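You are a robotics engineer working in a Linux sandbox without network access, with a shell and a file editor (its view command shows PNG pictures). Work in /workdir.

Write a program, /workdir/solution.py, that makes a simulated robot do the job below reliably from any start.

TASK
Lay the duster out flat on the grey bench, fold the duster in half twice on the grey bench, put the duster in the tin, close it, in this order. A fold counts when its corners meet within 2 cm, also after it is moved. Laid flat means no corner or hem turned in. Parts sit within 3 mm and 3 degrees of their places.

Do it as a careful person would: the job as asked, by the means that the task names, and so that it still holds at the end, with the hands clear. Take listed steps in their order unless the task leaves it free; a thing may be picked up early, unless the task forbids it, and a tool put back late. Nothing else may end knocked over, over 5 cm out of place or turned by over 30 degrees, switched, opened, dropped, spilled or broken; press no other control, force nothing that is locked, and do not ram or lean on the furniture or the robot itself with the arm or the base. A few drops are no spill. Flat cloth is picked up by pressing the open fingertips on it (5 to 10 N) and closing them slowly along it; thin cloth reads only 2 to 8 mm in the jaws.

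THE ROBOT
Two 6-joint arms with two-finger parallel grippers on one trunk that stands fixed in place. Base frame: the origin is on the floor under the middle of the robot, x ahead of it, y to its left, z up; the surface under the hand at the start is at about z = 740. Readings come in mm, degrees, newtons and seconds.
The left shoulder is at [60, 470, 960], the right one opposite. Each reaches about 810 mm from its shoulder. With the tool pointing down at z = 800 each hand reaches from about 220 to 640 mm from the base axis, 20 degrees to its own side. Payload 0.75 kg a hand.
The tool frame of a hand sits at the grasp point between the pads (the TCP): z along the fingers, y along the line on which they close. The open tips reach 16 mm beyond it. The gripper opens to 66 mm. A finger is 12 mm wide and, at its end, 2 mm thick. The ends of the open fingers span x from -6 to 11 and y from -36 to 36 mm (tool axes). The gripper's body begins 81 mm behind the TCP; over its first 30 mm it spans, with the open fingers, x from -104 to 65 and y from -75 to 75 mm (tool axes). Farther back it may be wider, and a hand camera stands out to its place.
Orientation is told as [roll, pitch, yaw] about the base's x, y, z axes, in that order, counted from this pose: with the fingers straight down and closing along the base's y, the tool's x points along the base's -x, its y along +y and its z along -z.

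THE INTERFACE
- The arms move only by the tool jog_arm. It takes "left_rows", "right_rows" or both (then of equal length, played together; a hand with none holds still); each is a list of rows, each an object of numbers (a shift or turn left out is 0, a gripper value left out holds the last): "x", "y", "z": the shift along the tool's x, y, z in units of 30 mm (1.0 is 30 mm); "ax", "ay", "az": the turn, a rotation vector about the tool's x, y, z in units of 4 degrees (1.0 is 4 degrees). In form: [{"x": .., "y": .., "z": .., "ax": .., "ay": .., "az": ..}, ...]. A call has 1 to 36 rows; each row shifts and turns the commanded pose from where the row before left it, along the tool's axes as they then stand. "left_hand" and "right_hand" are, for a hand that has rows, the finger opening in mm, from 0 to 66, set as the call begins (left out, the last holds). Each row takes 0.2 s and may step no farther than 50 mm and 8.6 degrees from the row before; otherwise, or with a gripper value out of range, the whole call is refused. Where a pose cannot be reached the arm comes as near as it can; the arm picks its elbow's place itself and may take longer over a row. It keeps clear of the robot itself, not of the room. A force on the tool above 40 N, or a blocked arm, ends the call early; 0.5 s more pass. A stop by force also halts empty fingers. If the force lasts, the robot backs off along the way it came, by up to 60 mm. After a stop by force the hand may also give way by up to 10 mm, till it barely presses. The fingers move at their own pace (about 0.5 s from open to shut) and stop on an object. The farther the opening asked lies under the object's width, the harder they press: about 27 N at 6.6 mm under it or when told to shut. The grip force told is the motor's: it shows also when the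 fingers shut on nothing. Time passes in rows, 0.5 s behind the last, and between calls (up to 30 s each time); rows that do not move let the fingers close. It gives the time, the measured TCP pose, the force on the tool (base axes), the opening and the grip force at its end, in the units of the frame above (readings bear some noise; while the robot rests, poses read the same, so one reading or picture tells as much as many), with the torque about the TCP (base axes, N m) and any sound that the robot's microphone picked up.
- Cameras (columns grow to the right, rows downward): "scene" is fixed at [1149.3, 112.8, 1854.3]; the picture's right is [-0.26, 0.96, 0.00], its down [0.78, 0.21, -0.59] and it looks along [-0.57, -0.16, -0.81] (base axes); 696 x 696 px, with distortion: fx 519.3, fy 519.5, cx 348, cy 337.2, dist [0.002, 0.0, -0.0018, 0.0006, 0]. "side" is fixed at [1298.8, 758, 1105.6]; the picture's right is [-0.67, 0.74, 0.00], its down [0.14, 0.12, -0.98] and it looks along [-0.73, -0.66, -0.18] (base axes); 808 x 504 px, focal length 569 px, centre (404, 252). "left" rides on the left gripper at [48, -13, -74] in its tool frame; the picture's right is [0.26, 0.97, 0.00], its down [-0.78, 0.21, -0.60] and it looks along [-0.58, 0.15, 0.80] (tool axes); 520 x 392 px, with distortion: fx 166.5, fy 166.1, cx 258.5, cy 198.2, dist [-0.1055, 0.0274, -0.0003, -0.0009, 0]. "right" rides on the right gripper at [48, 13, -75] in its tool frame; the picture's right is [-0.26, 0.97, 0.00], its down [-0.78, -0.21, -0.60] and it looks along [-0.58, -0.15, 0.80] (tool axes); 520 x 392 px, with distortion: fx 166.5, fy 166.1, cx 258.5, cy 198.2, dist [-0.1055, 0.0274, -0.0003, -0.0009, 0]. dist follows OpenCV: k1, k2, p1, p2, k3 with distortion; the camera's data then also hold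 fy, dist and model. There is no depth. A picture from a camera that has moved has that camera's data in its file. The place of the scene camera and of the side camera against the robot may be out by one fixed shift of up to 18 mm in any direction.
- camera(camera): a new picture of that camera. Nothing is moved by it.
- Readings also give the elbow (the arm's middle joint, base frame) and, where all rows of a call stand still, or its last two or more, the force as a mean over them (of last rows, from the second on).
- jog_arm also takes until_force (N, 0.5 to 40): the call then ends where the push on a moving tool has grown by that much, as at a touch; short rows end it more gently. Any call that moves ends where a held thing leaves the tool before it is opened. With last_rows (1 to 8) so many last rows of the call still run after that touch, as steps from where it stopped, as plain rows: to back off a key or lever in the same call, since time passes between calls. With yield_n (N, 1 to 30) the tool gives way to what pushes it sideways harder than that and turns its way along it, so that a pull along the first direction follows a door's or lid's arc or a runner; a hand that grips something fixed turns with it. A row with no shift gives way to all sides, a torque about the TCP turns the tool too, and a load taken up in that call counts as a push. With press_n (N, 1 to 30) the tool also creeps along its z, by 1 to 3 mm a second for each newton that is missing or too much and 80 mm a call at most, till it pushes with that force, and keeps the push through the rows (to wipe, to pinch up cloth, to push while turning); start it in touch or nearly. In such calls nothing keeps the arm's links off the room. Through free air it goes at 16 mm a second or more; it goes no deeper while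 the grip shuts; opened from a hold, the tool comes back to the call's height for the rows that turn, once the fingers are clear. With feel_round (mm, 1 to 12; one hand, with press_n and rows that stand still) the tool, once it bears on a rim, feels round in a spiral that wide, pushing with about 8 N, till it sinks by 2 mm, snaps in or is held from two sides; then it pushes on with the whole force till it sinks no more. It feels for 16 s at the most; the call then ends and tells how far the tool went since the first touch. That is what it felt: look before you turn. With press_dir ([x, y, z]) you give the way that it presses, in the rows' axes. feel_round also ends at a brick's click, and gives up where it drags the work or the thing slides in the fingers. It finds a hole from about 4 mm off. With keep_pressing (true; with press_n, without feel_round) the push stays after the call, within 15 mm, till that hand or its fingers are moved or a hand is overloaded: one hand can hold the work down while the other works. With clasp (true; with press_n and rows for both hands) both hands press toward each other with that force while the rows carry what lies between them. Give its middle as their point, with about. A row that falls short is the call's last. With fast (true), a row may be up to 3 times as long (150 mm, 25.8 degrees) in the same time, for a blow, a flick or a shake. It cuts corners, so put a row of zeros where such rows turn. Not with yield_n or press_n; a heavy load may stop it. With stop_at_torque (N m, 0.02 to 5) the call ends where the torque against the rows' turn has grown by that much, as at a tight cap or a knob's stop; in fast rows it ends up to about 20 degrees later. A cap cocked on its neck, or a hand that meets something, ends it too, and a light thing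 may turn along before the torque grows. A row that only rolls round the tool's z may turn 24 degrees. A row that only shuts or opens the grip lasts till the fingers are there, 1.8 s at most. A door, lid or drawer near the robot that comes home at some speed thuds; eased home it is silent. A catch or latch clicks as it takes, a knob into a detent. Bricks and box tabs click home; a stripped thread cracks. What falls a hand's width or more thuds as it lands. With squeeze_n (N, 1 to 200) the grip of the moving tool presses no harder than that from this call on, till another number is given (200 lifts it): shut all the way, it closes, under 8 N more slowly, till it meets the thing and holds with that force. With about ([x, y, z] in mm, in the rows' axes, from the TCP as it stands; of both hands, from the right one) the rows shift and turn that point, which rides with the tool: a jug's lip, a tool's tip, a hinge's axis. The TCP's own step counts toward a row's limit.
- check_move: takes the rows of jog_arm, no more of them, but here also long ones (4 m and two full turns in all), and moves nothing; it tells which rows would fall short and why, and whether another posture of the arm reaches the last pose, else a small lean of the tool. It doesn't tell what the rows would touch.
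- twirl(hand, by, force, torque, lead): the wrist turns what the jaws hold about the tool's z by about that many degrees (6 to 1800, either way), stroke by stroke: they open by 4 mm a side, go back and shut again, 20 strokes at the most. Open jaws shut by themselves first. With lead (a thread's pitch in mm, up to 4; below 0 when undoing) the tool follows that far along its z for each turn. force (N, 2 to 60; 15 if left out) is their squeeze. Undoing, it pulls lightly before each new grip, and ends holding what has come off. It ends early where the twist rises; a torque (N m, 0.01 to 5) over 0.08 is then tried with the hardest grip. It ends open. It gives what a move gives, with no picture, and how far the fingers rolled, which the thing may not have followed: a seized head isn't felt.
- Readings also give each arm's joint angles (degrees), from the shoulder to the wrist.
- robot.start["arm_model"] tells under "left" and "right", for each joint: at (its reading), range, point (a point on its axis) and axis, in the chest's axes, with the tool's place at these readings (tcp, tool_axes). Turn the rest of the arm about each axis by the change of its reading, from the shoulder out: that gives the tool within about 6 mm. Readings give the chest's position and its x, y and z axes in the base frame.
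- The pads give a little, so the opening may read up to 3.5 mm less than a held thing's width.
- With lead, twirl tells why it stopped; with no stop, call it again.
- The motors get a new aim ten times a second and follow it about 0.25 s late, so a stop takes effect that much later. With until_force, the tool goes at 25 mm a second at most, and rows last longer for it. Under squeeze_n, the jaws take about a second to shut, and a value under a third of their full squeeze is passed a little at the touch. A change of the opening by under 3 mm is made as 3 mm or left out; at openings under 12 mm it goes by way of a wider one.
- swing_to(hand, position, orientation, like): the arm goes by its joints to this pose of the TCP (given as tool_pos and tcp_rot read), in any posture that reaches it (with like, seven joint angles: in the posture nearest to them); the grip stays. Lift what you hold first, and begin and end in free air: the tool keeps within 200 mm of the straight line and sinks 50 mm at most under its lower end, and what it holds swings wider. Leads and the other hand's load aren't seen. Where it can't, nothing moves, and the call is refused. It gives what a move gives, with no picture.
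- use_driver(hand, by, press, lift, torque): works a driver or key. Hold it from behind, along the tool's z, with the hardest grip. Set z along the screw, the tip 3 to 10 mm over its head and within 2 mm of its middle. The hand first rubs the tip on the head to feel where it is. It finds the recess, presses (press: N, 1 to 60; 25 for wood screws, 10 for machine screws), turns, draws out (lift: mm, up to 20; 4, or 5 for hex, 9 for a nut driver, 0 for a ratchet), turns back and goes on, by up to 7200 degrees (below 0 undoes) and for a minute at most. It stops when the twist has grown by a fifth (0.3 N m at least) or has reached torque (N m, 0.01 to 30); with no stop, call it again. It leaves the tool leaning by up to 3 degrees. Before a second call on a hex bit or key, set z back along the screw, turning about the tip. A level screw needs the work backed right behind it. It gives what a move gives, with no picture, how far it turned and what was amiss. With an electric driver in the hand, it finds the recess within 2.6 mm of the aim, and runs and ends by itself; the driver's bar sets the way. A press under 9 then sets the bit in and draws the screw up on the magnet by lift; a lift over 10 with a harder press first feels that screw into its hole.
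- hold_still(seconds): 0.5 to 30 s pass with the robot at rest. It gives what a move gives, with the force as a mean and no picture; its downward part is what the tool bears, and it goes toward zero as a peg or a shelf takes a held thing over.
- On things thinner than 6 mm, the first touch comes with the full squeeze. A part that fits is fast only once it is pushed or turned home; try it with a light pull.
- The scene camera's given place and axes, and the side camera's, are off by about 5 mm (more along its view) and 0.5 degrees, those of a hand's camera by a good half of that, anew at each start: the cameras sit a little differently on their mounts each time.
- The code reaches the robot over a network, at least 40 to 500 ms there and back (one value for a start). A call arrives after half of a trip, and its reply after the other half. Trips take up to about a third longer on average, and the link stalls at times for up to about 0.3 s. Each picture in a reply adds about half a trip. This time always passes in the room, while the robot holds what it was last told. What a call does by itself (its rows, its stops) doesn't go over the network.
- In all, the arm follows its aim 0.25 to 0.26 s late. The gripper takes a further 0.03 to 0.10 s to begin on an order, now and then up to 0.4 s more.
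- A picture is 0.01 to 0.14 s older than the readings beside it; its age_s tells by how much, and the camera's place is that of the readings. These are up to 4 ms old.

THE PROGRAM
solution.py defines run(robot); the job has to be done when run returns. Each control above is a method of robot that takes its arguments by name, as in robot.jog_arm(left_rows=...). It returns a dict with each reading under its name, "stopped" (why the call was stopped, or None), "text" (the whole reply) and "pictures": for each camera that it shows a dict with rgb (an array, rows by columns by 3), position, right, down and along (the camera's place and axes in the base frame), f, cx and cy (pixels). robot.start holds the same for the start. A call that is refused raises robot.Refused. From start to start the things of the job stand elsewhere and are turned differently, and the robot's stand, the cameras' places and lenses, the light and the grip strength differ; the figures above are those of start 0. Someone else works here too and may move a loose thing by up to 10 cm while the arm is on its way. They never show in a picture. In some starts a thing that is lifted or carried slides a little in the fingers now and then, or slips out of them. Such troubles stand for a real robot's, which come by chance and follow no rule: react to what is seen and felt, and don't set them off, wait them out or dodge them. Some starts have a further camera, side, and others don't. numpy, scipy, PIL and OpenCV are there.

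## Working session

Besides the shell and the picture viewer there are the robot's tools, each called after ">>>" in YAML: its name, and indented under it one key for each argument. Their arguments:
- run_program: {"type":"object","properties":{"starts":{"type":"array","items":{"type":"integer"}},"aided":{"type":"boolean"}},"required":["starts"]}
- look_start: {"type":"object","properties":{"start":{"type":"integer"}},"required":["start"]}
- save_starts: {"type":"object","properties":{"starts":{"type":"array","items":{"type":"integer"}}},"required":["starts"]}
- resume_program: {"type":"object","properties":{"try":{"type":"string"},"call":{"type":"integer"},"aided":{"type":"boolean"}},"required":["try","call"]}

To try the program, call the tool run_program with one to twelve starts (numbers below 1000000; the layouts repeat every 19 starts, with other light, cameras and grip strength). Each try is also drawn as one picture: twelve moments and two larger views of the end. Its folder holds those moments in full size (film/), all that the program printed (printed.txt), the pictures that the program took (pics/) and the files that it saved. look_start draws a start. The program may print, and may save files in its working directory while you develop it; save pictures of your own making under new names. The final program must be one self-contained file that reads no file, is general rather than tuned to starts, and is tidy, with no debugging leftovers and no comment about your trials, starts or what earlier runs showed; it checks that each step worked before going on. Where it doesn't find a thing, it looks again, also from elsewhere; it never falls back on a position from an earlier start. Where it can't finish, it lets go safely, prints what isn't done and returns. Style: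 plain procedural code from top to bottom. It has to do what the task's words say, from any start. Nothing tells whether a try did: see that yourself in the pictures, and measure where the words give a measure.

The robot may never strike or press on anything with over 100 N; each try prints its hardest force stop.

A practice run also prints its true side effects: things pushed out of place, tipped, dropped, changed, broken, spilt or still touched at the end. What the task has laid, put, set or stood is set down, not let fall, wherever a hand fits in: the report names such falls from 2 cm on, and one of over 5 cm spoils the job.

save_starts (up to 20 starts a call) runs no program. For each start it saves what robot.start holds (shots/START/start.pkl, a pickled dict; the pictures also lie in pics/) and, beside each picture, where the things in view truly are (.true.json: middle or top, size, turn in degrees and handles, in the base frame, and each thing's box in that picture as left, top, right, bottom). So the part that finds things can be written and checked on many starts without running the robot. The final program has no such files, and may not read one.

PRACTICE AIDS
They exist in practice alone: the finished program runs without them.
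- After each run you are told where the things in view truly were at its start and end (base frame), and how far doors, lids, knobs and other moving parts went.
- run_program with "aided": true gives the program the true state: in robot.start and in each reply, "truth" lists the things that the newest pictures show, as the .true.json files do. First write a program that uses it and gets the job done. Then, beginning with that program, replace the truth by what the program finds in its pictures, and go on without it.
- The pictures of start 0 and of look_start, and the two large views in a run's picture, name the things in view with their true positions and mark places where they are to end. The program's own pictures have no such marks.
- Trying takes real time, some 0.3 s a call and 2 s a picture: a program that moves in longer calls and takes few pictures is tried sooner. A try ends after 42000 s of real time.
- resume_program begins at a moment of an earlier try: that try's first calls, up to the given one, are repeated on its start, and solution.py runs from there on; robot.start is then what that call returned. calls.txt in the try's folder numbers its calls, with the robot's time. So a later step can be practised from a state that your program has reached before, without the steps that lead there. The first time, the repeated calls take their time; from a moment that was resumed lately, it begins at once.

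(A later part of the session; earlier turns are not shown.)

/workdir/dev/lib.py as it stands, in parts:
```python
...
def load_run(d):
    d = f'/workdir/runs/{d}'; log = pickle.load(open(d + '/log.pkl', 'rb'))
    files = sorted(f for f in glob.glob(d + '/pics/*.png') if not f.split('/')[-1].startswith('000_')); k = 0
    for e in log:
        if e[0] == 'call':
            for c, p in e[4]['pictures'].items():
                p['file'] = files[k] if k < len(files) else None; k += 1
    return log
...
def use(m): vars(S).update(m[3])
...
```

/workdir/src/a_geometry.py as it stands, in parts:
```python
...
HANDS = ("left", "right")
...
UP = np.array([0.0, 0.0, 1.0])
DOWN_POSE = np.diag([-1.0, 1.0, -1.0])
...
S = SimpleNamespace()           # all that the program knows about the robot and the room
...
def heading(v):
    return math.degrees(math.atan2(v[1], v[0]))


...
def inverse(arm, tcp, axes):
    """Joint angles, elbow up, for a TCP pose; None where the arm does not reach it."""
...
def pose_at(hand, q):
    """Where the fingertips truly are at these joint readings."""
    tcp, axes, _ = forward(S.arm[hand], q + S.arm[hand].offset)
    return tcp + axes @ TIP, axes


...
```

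View /workdir/pics/m1.png

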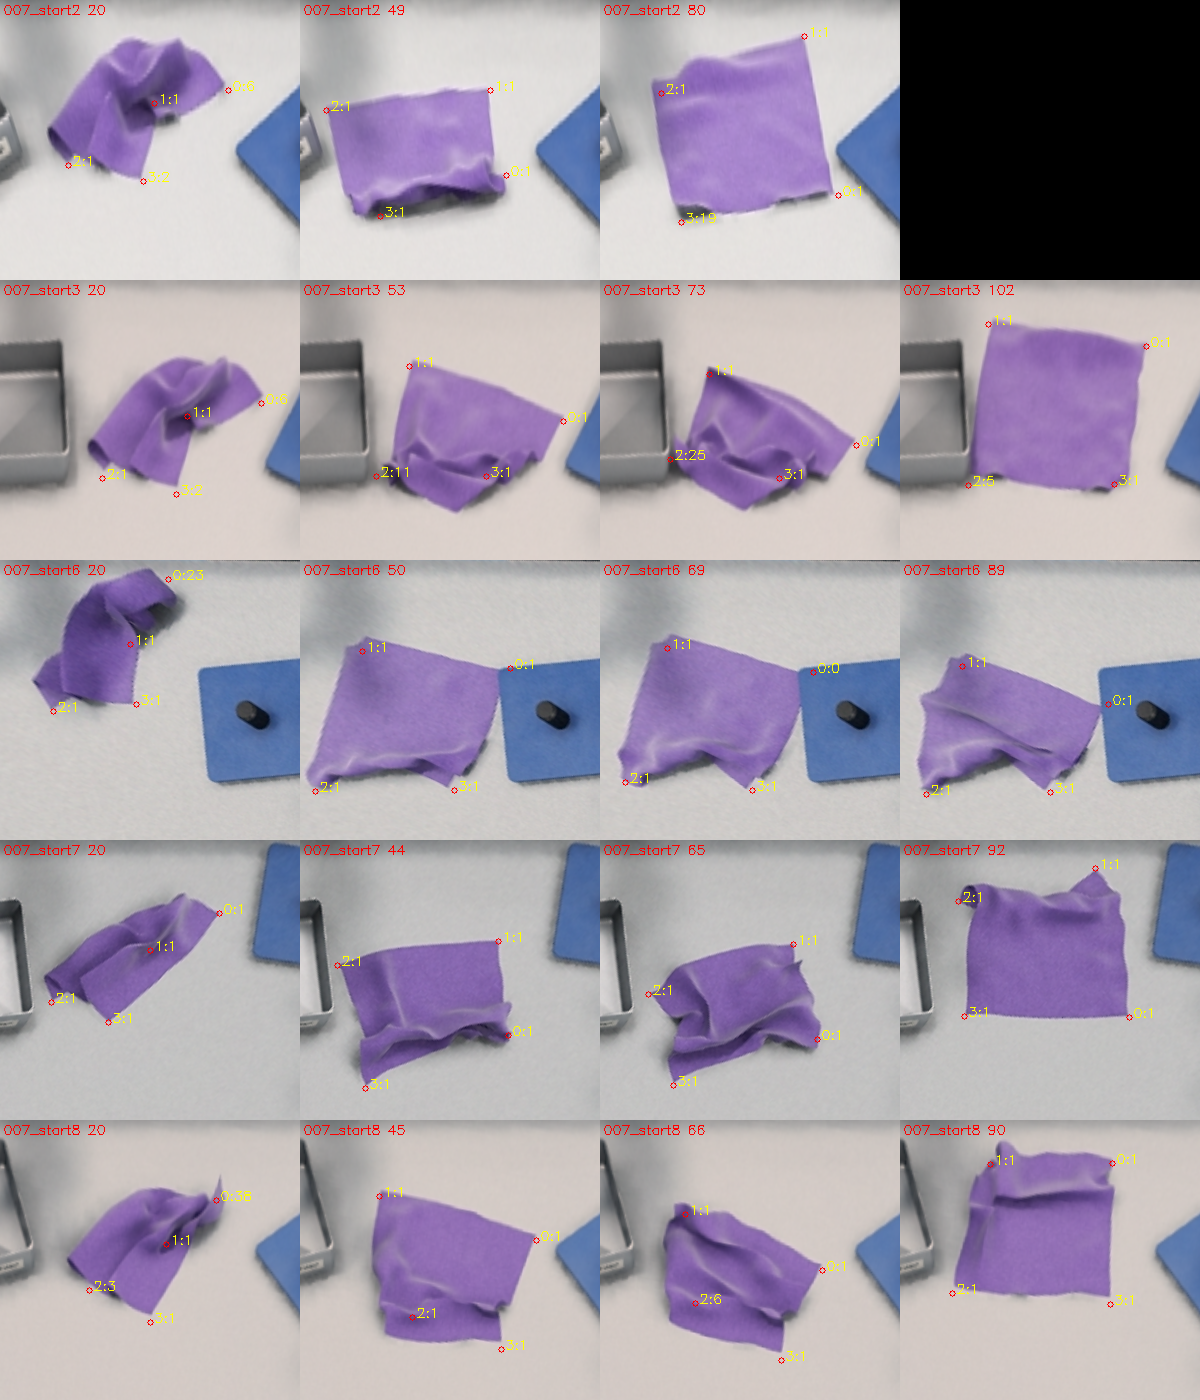

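View /workdir/pics/m.png

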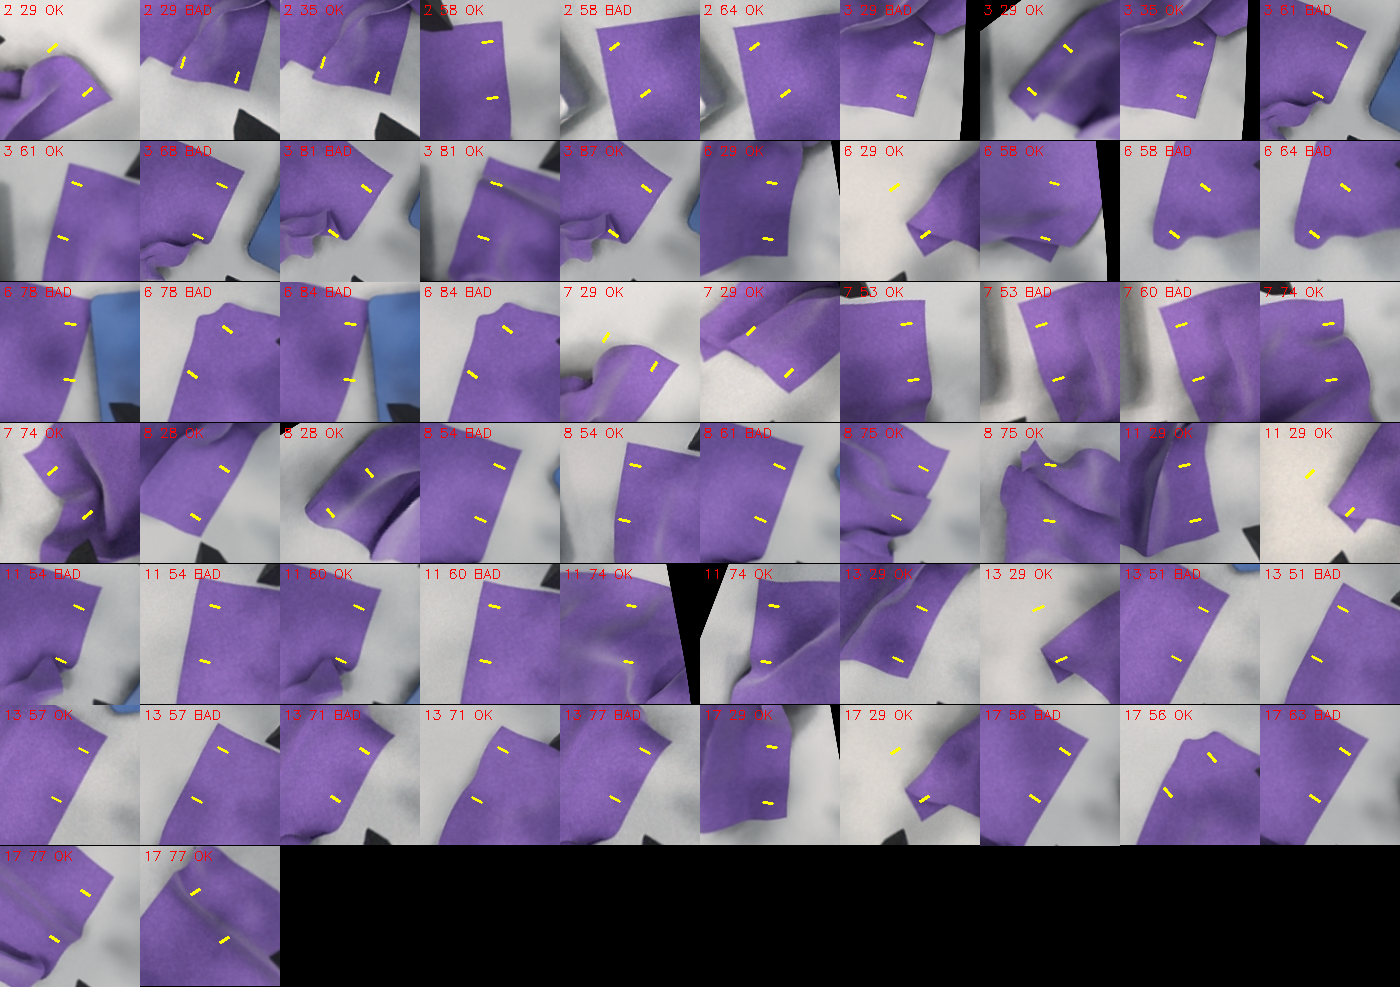

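```bash
cd /workdir; cat > dev/t17.py <<'E'
exec(open('dev/lib.py').read())
import matplotlib
rows=[]
def P(x,h):
    ax=Rotation.from_euler("xyz",x[4][h+"_tcp_rot"],degrees=True).as_matrix()@DOWN_POSE
    return pose_at(h,inverse(S.arm[h],np.array(x[4][h+'_tool_pos']),ax))
for run in sorted(glob.glob('runs/00[67]_*')):
    log=load_run(run[5:]); C=[e for e in log if e[0]=='call']; use([e for e in log if e[0]=='mark'][0])
    for i,e in enumerate(C):
        for h in HANDS:
            if e[3].get(h+'_hand') in (7,9):
                n=1 if e[3].get(h+'_hand')==7 else 2
                ok=C[i+n][4][h+'_finger_gap']>1.2
                R=[math.degrees(P(C[i+k],h)[1][2,1]) for k in (-3,-2,-1,0)]
                p=P(C[i-1],h); xa=np.cross(p[1][:,1],UP)
                M=[np.array(C[i+k][4][h+'_moment'])@xa for k in (-3,-2,-1,0)]
                Z=[P(C[i+k],h)[0][2]-740 for k in (-2,-1,0)]
                rows.append((R[2],f'{run[5:]:12s} {e[1]} {h[0]} {"OK " if ok else "BAD"} roll '+' '.join(f'{r:5.1f}' for r in R)+'  M '+' '.join(f'{m:5.2f}' for m in M)+' z '+' '.join(f'{m:4.1f}' for m in Z)+f' lean {math.degrees(p[1][2,0]):.0f} F {C[i-1][4][h+"_wrist_force"][2]:.0f} yaw {heading(-p[1][:,0]):.0f}'))
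for r in sorted(rows): print(r[1])
E
sed -i '/import matplotlib/d' dev/t17.py; python3 dev/t17.py; python3 - <<'E'
import pickle
log=pickle.load(open('/workdir/runs/007_start13/log.pkl','rb'))
for e in log:
    if e[0]=='call' and e[1] in (50,51,52): print(e[3]); print(e[4]['text'])
E
```

```text
007_start17  77 l OK  roll  -0.5  -1.5  -2.2  -3.3  M -0.06  0.05  0.33  0.06 z  8.0  2.3  1.5 lean 0 F 10 yaw 56
007_start13  71 l BAD roll  -0.7  -1.2  -1.8  -2.6  M -0.04  0.03  0.42 -0.01 z  9.1  1.2  0.6 lean 0 F 10 yaw 59
007_start6   78 l BAD roll  -0.7  -1.2  -1.8  -1.8  M  0.01  0.06  0.39  0.01 z  6.9  2.7  1.8 lean 1 F 12 yaw 89
007_start8   61 l BAD roll  -0.5  -1.2  -1.8  -2.2  M  0.06  0.06  0.36  0.16 z  3.2  0.8 -0.0 lean 0 F 11 yaw 70
007_start8   75 l OK  roll  -0.6  -1.2  -1.6  -1.8  M  0.07 -0.05  0.37  0.10 z  9.1  0.6 -0.1 lean 1 F 10 yaw 61
007_start17  77 r OK  roll  -0.7  -1.3  -1.6  -2.5  M  0.03  0.01  0.36  0.09 z  6.8 -0.6 -1.0 lean -1 F 10 yaw 121
007_start13  51 l BAD roll  -0.5  -1.4  -1.6  -2.0  M  0.07  0.02  0.42  0.12 z  5.1  1.0  0.2 lean 0 F 10 yaw 61
007_start11  54 r BAD roll  -0.4  -1.2  -1.6  -1.8  M -0.00 -0.03  0.27  0.05 z  9.7  1.8  1.1 lean -1 F 9 yaw 80
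007_start11  54 l BAD roll  -0.7  -1.1  -1.6  -2.3  M -0.03  0.05  0.38  0.07 z  5.9  1.5  1.1 lean 0 F 10 yaw 72
007_start6   84 l BAD roll  -0.7  -1.0  -1.5  -2.0  M  0.00  0.05  0.34  0.03 z  3.7  2.6  2.0 lean 1 F 11 yaw 89
007_start11  74 r OK  roll  -0.3  -1.1  -1.4  -2.0  M -0.08  0.07  0.39  0.06 z  8.2  4.1  3.5 lean -24 F 10 yaw 83
007_start6   84 r BAD roll  -0.7  -1.3  -1.3  -1.2  M  0.03  0.05  0.31 -0.02 z  2.4 -0.7 -0.9 lean -0 F 10 yaw 52
007_start11  60 l OK  roll  -0.6  -1.0  -1.3  -1.7  M  0.03  0.02  0.20 -0.06 z  0.7  0.3  0.4 lean 0 F 10 yaw 71
006_start3   38 l OK  roll   0.5  -0.4  -1.3  -1.9  M  0.04  0.07  0.22 -0.02 z  4.5  3.2  3.5 lean 24 F 10 yaw 72
007_start3   81 l BAD roll  -1.0  -0.7  -1.2  -2.2  M  0.07 -0.00  0.36  0.09 z  2.8  2.4  1.6 lean 0 F 10 yaw 55
007_start3   87 l OK  roll  -0.3  -1.1  -1.2  -2.0  M  0.03  0.04  0.50 -0.02 z  2.3  1.0  1.6 lean 0 F 13 yaw 54
007_start17  63 l BAD roll  -1.0  -1.0  -1.2  -1.2  M -0.01  0.06  0.40  0.10 z  3.2  1.9  1.4 lean -0 F 12 yaw 57
007_start8   75 r OK  roll  -0.7  -1.0  -1.2  -1.1  M -0.04  0.01  0.31  0.09 z  5.1  1.3  0.8 lean -1 F 11 yaw 89
007_start17  56 l BAD roll  -0.6  -0.8  -1.1  -1.3  M -0.04  0.05  0.33 -0.02 z  1.8  1.6  1.2 lean 0 F 11 yaw 58
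007_start13  57 l OK  roll  -0.9  -0.9  -1.1  -1.8  M  0.05  0.05  0.16 -0.03 z  2.6 -0.6  0.0 lean 0 F 11 yaw 61
007_start3   68 l BAD roll  -1.0  -1.2  -1.0  -1.2  M  0.04  0.05  0.19  0.08 z  3.2  2.1  1.5 lean 0 F 9 yaw 64
007_start11  60 r BAD roll  -0.4  -0.7  -1.0  -1.3  M -0.02  0.03  0.36  0.14 z  1.4  1.5  1.0 lean -0 F 11 yaw 80
007_start3   61 l BAD roll  -0.8  -0.8  -1.0  -1.2  M  0.02  0.05  0.38  0.10 z  2.8  2.1  1.5 lean 0 F 12 yaw 64
007_start13  57 r BAD roll  -0.7  -0.9  -1.0  -1.0  M  0.03  0.03  0.26  0.08 z  1.4 -0.2 -0.6 lean -1 F 10 yaw 63
007_start8   54 l BAD roll  -0.6  -1.0  -1.0  -1.1  M -0.07  0.04  0.37 -0.02 z  2.8  0.5  0.2 lean 0 F 12 yaw 71
006_start11  28 l BAD roll   0.4  -0.6  -0.9  -1.4  M  0.00  0.07  0.28  0.09 z  6.7  1.7  1.4 lean 1 F 9 yaw 102
007_start8   54 r OK  roll  -0.9  -0.9  -0.9  -1.0  M -0.00  0.05  0.31 -0.01 z  2.3  0.8  0.6 lean 0 F 11 yaw 79
007_start13  77 l BAD roll  -0.6  -0.7  -0.9  -1.4  M -0.03  0.03  0.33  0.08 z  1.0  0.7  0.1 lean 0 F 11 yaw 58
007_start13  51 r BAD roll  -1.1  -1.0  -0.9  -0.7  M  0.03 -0.00  0.25  0.08 z  0.2 -0.2 -0.6 lean 0 F 10 yaw 63
007_start2   29 l OK  roll  -0.8  -0.9  -0.9  -1.0  M  0.04  0.13  0.33  0.05 z  2.2  2.1  1.7 lean -0 F 11 yaw -52
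007_start3   81 r OK  roll  -0.8  -0.7  -0.9  -1.1  M  0.05  0.04  0.35  0.13 z -0.1 -1.0 -1.4 lean 0 F 11 yaw 76
007_start6   78 r BAD roll  -0.6  -0.7  -0.8  -0.9  M -0.04  0.04  0.32  0.04 z  1.2 -0.7 -1.0 lean -0 F 10 yaw 52
006_start7   89 l BAD roll   0.3  -0.2  -0.7  -0.8  M  0.06  0.23  0.29  0.04 z  1.2  1.3  1.1 lean -12 F 8 yaw 8
007_start7   29 l OK  roll  -0.7  -0.7  -0.7  -0.7  M -0.02  0.02  0.35  0.06 z  2.5  0.2  0.2 lean -0 F 12 yaw -31
007_start13  29 r OK  roll  -0.6  -0.8  -0.7  -0.6  M -0.07 -0.02  0.30 -0.00 z  2.3  0.6  0.1 lean -0 F 9 yaw -66
007_start13  71 r OK  roll  -0.9  -0.6  -0.6  -0.4  M -0.00 -0.01  0.20 -0.00 z -0.0 -0.5 -0.2 lean -0 F 11 yaw 63
007_start2   35 r OK  roll  -0.3  -1.1  -0.5   0.2  M -0.01 -0.08  0.23  0.00 z  1.5 -2.3 -2.1 lean -0 F 9 yaw -16
007_start3   61 r OK  roll  -1.0  -0.7  -0.5  -0.4  M  0.04 -0.03  0.29  0.10 z  0.5 -1.3 -1.5 lean 0 F 10 yaw 76
006_start13  35 l BAD roll   0.2  -0.3  -0.5  -0.4  M -0.03  0.04  0.29 -0.01 z  1.8  1.3  1.0 lean 0 F 9 yaw 66
006_start13  44 l OK  roll   0.4  -0.0  -0.5  -0.6  M -0.02  0.08  0.34  0.09 z  3.0  1.1  0.9 lean 0 F 8 yaw 66
007_start7   29 r OK  roll  -0.7  -0.7  -0.3   0.1  M -0.07 -0.07 -0.28  0.06 z  6.5 -0.9  1.1 lean 0 F 10 yaw -48
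006_start7   79 r OK  roll   0.0  -0.4  -0.3  -0.2  M  0.02  0.05  0.17 -0.05 z  3.0  2.7  2.5 lean -24 F 8 yaw 36
006_start8   28 r OK  roll   0.1  -0.2  -0.3  -0.3  M  0.01 -0.02  0.03 -0.04 z  4.9  3.4  3.7 lean -24 F 9 yaw 49
007_start17  56 r OK  roll  -1.1  -0.5  -0.2   0.1  M  0.09 -0.05  0.19  0.03 z  8.1 -1.0 -1.1 lean -1 F 10 yaw 39
007_start17  29 r OK  roll  -0.8  -0.9  -0.2   0.3  M -0.02 -0.04  0.18  0.06 z  2.4 -1.1 -1.1 lean 0 F 10 yaw -58
007_start3   35 l OK  roll  -0.4  -0.6  -0.2   0.2  M  0.02  0.09 -0.14 -0.06 z  5.3  5.1  5.0 lean -33 F 10 yaw -107
007_start13  29 l OK  roll   0.9   0.1  -0.2  -1.1  M -0.03 -0.01  0.33  0.07 z  7.8  1.6  1.4 lean 1 F 10 yaw 65
007_start6   29 r OK  roll  -0.8  -0.7  -0.2   0.1  M -0.02 -0.01  0.17  0.09 z  4.4 -0.9 -0.7 lean 0 F 10 yaw -56
006_start17  72 r OK  roll  -0.1  -0.2  -0.1   0.2  M  0.01  0.01  0.28  0.06 z  3.6  1.4  1.9 lean -12 F 10 yaw 74
006_start7   27 l OK  roll   0.1   0.0  -0.1  -0.5  M -0.04  0.06  0.29  0.04 z  1.4  0.3  0.4 lean 0 F 11 yaw -31
007_start6   29 l OK  roll  -1.0  -0.5  -0.1   0.3  M  0.02 -0.02 -0.24 -0.00 z  7.2  4.3  4.2 lean -25 F 9 yaw -95
007_start17  29 l OK  roll  -0.8  -0.4  -0.0   0.5  M -0.04 -0.03 -0.31 -0.10 z  8.5  4.2  4.0 lean -24 F 9 yaw -94
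006_start11  37 l OK  roll  -0.1   0.2  -0.0  -0.5  M  0.03  0.02  0.17  0.11 z  1.8  1.4  1.5 lean 0 F 8 yaw 102
006_start17  116 l OK  roll   0.0   0.3  -0.0  -0.7  M -0.02 -0.02 -0.23 -0.02 z  3.2  2.9  3.3 lean 12 F 8 yaw 83
006_start6   36 l OK  roll  -0.1   0.1   0.0  -0.2  M  0.01  0.07  0.22 -0.04 z  2.8  3.0  2.8 lean 13 F 10 yaw 85
007_start8   28 l OK  roll   0.9   0.7   0.0  -0.6  M -0.03 -0.01  0.31 -0.02 z  2.7  0.8  1.0 lean 12 F 10 yaw 58
006_start7   46 r OK  roll   0.2   0.1   0.1   0.4  M -0.04  0.02 -0.19 -0.13 z  2.1 -0.8 -0.7 lean -0 F 11 yaw -46
006_start2   28 l OK  roll   0.2   0.1   0.1   0.3  M -0.02  0.02  0.30  0.05 z  2.8  1.7  1.7 lean -0 F 10 yaw -51
007_start2   29 r BAD roll  -1.0  -0.3   0.1   0.5  M  0.07 -0.08 -0.37 -0.05 z  9.3 -1.9 -1.4 lean -1 F 9 yaw -16
007_start6   58 l OK  roll  -1.0  -0.2   0.1   0.3  M -0.02  0.09  0.30  0.02 z  6.5  6.2  6.6 lean -32 F 10 yaw -100
006_start6   78 r OK  roll  -0.8   0.2   0.1   0.5  M -0.01 -0.06 -0.35 -0.15 z  2.5  1.0  0.7 lean 24 F 10 yaw -76
006_start3   77 l OK  roll  -0.2   0.0   0.1   0.1  M  0.01 -0.25 -0.37 -0.10 z  3.3  3.2  3.3 lean -12 F 9 yaw -97
006_start6   27 r OK  roll  -0.1  -0.1   0.2   0.6  M -0.05  0.03  0.19  0.06 z  1.4 -1.4 -1.5 lean 1 F 9 yaw -58
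007_start11  29 l OK  roll   0.7   0.6   0.2  -0.0  M -0.00 -0.04 -0.02 -0.01 z  6.0  1.2  1.3 lean 1 F 10 yaw 101
006_start6   87 l OK  roll  -0.1   0.2   0.2   0.3  M -0.06 -0.02 -0.21  0.00 z  2.7  1.9  2.5 lean -0 F 10 yaw -72
006_start13  132 l OK  roll  -0.4   0.1   0.2   0.7  M -0.05 -0.02 -0.29 -0.06 z  3.2  1.6  1.2 lean -12 F 9 yaw -86
007_start11  29 r OK  roll  -0.7  -0.6   0.2   0.4  M -0.04 -0.01  0.17 -0.04 z  2.3  1.3  1.5 lean -0 F 10 yaw -43
006_start13  26 r OK  roll   0.2   0.1   0.3   0.5  M -0.02 -0.07  0.19  0.06 z  1.4 -0.3 -0.0 lean 0 F 8 yaw -65
007_start3   29 l BAD roll  -1.0  -0.4   0.3   0.4  M  0.01 -0.04 -0.34 -0.03 z  8.3  5.2  5.5 lean -33 F 10 yaw -107
006_start13  87 r BAD roll  -0.0   0.1   0.3   0.5  M -0.03  0.01  0.25  0.05 z  1.4  1.1  1.4 lean -12 F 11 yaw 24
006_start2   47 r OK  roll   0.1   0.2   0.4   1.2  M  0.00 -0.04 -0.37 -0.05 z  3.8 -2.3 -2.2 lean -0 F 9 yaw -14
006_start17  37 l OK  roll   0.3   0.5   0.4   0.4  M -0.06 -0.17 -0.31 -0.09 z  4.2  4.1  3.8 lean -24 F 9 yaw -94
006_start3   28 r OK  roll  -0.3   0.2   0.4   0.7  M  0.03 -0.06 -0.18 -0.07 z  3.2  0.6  0.4 lean -13 F 8 yaw 30
006_start17  81 l OK  roll   0.3   0.2   0.5   0.9  M -0.05  0.12  0.13  0.07 z  6.5  6.4  6.7 lean -33 F 9 yaw -109
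006_start8   47 l OK  roll   0.1   0.1   0.5   0.8  M -0.05 -0.01 -0.29 -0.09 z  3.9  3.5  3.2 lean -33 F 9 yaw -99
006_start13  96 r OK  roll   0.2   0.4   0.5   1.0  M -0.04 -0.06  0.31  0.01 z  4.2  1.0  1.3 lean -13 F 10 yaw 24
006_start13  79 l OK  roll  -0.2   0.3   0.6   1.5  M -0.13 -0.05 -0.26 -0.02 z  6.6  5.8  6.1 lean -33 F 7 yaw -96
007_start3   29 r OK  roll   0.9   0.7   0.6   1.1  M -0.01 -0.01 -0.16 -0.03 z  3.0  2.5  2.7 lean -24 F 10 yaw 51
006_start17  126 r BAD roll  -0.2   0.2   0.6   1.3  M  0.04 -0.04 -0.26  0.10 z  5.7 -0.2  0.1 lean -12 F 9 yaw 3
007_start6   58 r BAD roll   0.7   1.0   0.7   0.4  M  0.00 -0.01 -0.33  0.01 z  2.8 -1.3 -1.7 lean -1 F 12 yaw 57
006_start2   37 r BAD roll  -0.4  -0.1   0.7   0.9  M  0.11 -0.03 -0.21 -0.23 z  0.7 -1.4 -2.0 lean -1 F 8 yaw -15
007_start2   58 l OK  roll   0.9   0.6   0.8   1.0  M -0.05  0.00 -0.35 -0.09 z  4.4  2.1  2.0 lean -1 F 12 yaw -85
007_start6   64 r BAD roll   0.9   1.1   0.8   0.8  M -0.03  0.01 -0.20 -0.05 z  1.0 -1.3 -1.1 lean -1 F 10 yaw 56
006_start17  27 r OK  roll  -0.4  -0.1   0.8   1.3  M  0.03 -0.05  0.15  0.00 z  1.2 -1.9 -1.6 lean -0 F 8 yaw -58
007_start2   58 r BAD roll   0.8   0.5   0.9   1.0  M -0.05 -0.03 -0.38 -0.17 z  0.9 -1.7 -1.8 lean -0 F 11 yaw -57
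007_start8   28 r OK  roll   1.0   0.9   0.9   0.8  M  0.04 -0.10 -0.22 -0.03 z  4.1  3.7  4.4 lean -24 F 9 yaw 46
006_start3   68 r OK  roll  -0.2   0.4   1.0   1.4  M  0.04 -0.03 -0.46 -0.19 z  5.8 -0.6 -1.3 lean 1 F 11 yaw -70
006_start7   37 r BAD roll  -0.6   0.5   1.1   1.9  M  0.02  0.02 -0.33  0.05 z  9.4  0.5  0.3 lean -0 F 10 yaw -46
007_start7   74 l OK  roll   0.6   1.0   1.1   1.5  M  0.02  0.00 -0.32 -0.05 z  6.0 -0.1 -0.3 lean -1 F 10 yaw -88
007_start2   64 r OK  roll   0.6   1.2   1.1   1.6  M  0.02 -0.05 -0.41 -0.13 z  3.1 -1.7 -1.8 lean -0 F 12 yaw -57
006_start11  47 r OK  roll  -0.2   0.2   1.1   1.6  M -0.01 -0.03  0.08  0.07 z  4.7  0.7  1.2 lean 0 F 7 yaw -43
007_start7   60 r BAD roll   0.6   1.3   1.3   1.9  M -0.03 -0.09 -0.42 -0.06 z  2.7 -0.7 -1.1 lean -0 F 13 yaw -72
007_start7   53 l OK  roll   0.7   1.1   1.3   1.6  M  0.00 -0.00 -0.35 -0.02 z  6.2  0.2 -0.2 lean -2 F 11 yaw -83
006_start8   38 l BAD roll  -0.6   0.8   1.4   1.7  M -0.04 -0.05 -0.26 -0.13 z  8.5  4.0  3.4 lean -33 F 7 yaw -100
007_start11  74 l OK  roll   0.5   1.3   1.7   2.0  M -0.03 -0.04 -0.30 -0.08 z  6.3  5.2  5.1 lean -33 F 10 yaw -95
007_start7   53 r BAD roll   0.6   1.5   1.7   2.2  M -0.01  0.04 -0.43 -0.06 z  7.1 -0.3 -0.7 lean 0 F 12 yaw -73
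007_start7   74 r OK  roll   0.2   1.9   2.6   2.8  M -0.05 -0.01 -0.39 -0.00 z  7.0  1.0  0.4 lean 12 F 10 yaw -51
{'left_rows': [{}, {}, {}, {}, {}, {}], 'right_rows': [{}, {}, {}, {}, {}, {}], 'press_n': 8.0, 'press_dir': [8.905333139605964e-16, 0.013962180339132314, 0.9999025240083043]}
time: 85.2
left_tool_pos: [437.2, 146.9, 759.6]
left_tcp_rot: [-2.6, 1.5, 59.1]
left_wrist_force: [-3.5, 3.0, 10.3]
left_mean force: [-3.62, 3.54, 6.79]
left_moment: [0.19, 0.37, -0.12]
left_finger_gap: 56.1
left_grip_force: 1.2
left_joint angles: [40.1, 42.8, 0.0, 84.3, 1.5, 50.1, 98.2]
left_elbow: [248.8, 311.2, 1139.9]
right_tool_pos: [337.6, -31.1, 758.2]
right_tcp_rot: [-0.1, -3.0, 64.6]
right_wrist_force: [-2.8, -4.6, 9.9]
right_mean force: [-2.78, -4.64, 9.1]
right_moment: [0.06, 0.25, 0.08]
right_finger_gap: 55.8
right_grip_force: 0.0
right_joint angles: [57.6, 46.5, 0.0, 76.9, 0.3, 53.6, -7.1]
right_elbow: [199.0, -251.9, 1123.0]
left joints allow a turn about the tool's z of: [270.0, -70.0]
right joints allow a turn about the tool's z of: [180.0, -160.0]
chest position: [-0.3, -0.1, 960.1]
chest axes: [[1.0, 0.0, 0.0003], [0.0, 1.0, 0.0], [-0.0003, 0.0, 1.0]]
{'left_rows': [{}, {}], 'right_rows': [{}, {}], 'press_n': 8.0, 'press_dir': [8.905333139605964e-16, 0.013962180339132314, 0.9999025240083043], 'left_hand': 7.0, 'right_hand': 7.0}
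time: 86.9
left_tool_pos: [438.0, 145.8, 758.8]
left_tcp_rot: [-3.0, 1.4, 59.2]
left_wrist_force: [-3.7, 4.3, 8.8]
left_mean force: [-3.79, 3.48, 8.66]
left_moment: [0.0, 0.14, -0.03]
left_finger_gap: 7.4
left_grip_force: 1.0
left_joint angles: [40.3, 42.9, 0.0, 84.3, 1.2, 49.7, 98.7]
left_elbow: [249.1, 310.0, 1138.9]
right_tool_pos: [335.8, -29.2, 757.8]
right_tcp_rot: [0.1, -3.1, 64.4]
right_wrist_force: [-3.1, -3.1, 10.2]
right_mean force: [-3.74, -3.37, 8.92]
right_moment: [-0.05, 0.11, 0.04]
right_finger_gap: 7.4
right_grip_force: 1.4
right_joint angles: [57.8, 46.6, 0.0, 76.8, 0.5, 53.5, -7.0]
right_elbow: [198.1, -250.9, 1122.8]
left joints allow a turn about the tool's z of: [270.0, -70.0]
right joints allow a turn about the tool's z of: [180.0, -160.0]
chest position: [-0.3, -0.1, 960.1]
chest axes: [[1.0, 0.0, 0.0003], [0.0, 1.0, 0.0], [-0.0003, 0.0, 1.0]]
{'left_rows': [{'x': -9.451706367417454e-14, 'y': 7.125516805780511e-13, 'z': -6.711760933158811e-13, 'ax': -1.626583550961281e-13, 'ay': -1.0958467373302666e-13, 'az': 8.560230163096268e-14}, {'x': 0.0, 'y': 0.0, 'z': 0.0, 'ax': 0.0, 'ay': 0.0, 'az': 0.0}, {'x': 0.018467527675414864, 'y': -0.08703566107938746, 'z': -0.43974102752515615, 'ax': 0.16232905800226285, 'ay': 0.02881379830833154, 'az': 0.004414077188236788}, {'x': 0.005377538558840697, 'y': -0.020709155802883728, 'z': -0.16581083843240688, 'ax': 0.018034749092667165, 'ay': 0.004599909575394777, 'az': 0.0027397814163289424}, {'x': 0.0032893256788846166, 'y': -0.008217672900280595, 'z': -0.15799207319263334, 'ax': 0.003927523459249978, 'ay': 0.0022884516030962344, 'az': 0.0026777164239079106}], 'right_rows': [{'x': -2.3997551667659515e-13, 'y': -9.644556122013467e-15, 'z': -7.047403715654801e-13, 'ax': 8.757042644117226e-14, 'ay': -5.991744978095627e-13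, 'az': 8.292842092127054e-15}, {'x': 0.0, 'y': 0.0, 'z': 0.0, 'ax': 0.0, 'ay': 0.0, 'az': 0.0}, {'x': -0.09644169072981755, 'y': -0.011568740288627312, 'z': -0.451085760916644, 'ax': 0.016158211971785838, 'ay': -0.1642394518317326, 'az': -0.006677863523855511}, {'x': -0.024298259045518387, 'y': -0.0019373686101919676, 'z': -0.1660274156844871, 'ax': -0.0009343016733944952, 'ay': -0.019738375631607626, 'az': -0.007669134852838539}, {'x': -0.04112640491225798, 'y': -0.003927484599095993, 'z': -0.17749251354949566, 'ax': 0.0013744607801312262, 'ay': -0.03927637277048449, 'az': -0.0077210324876080694}], 'left_hand': 0.0, 'right_hand': 0.0}
time: 93.4
left_tool_pos: [436.8, 146.3, 764.5]
left_tcp_rot: [-2.5, 1.6, 59.2]
left_wrist_force: [3.4, -3.1, -2.4]
left_moment: [-0.06, -0.01, 0.05]
left_finger_gap: 0.0
left_grip_force: 9.1
left_joint angles: [40.2, 42.3, 0.0, 84.2, 1.5, 50.9, 98.5]
left_elbow: [247.6, 310.9, 1142.0]
right_tool_pos: [335.8, -31.3, 762.6]
right_tcp_rot: [-0.2, -2.6, 64.4]
right_wrist_force: [2.5, 4.4, -2.5]
right_moment: [0.01, -0.02, 0.04]
right_finger_gap: 0.0
right_grip_force: 9.2
right_joint angles: [57.8, 46.1, 0.0, 76.8, 0.1, 54.6, -6.7]
right_elbow: [197.1, -252.0, 1125.0]
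left joints allow a turn about the tool's z of: [270.0, -70.0]
right joints allow a turn about the tool's z of: [180.0, -160.0]
chest position: [-0.0, -0.1, 960.1]
chest axes: [[1.0, 0.0, 0.0], [0.0, 1.0, 0.0], [0.0, 0.0, 1.0]]
```

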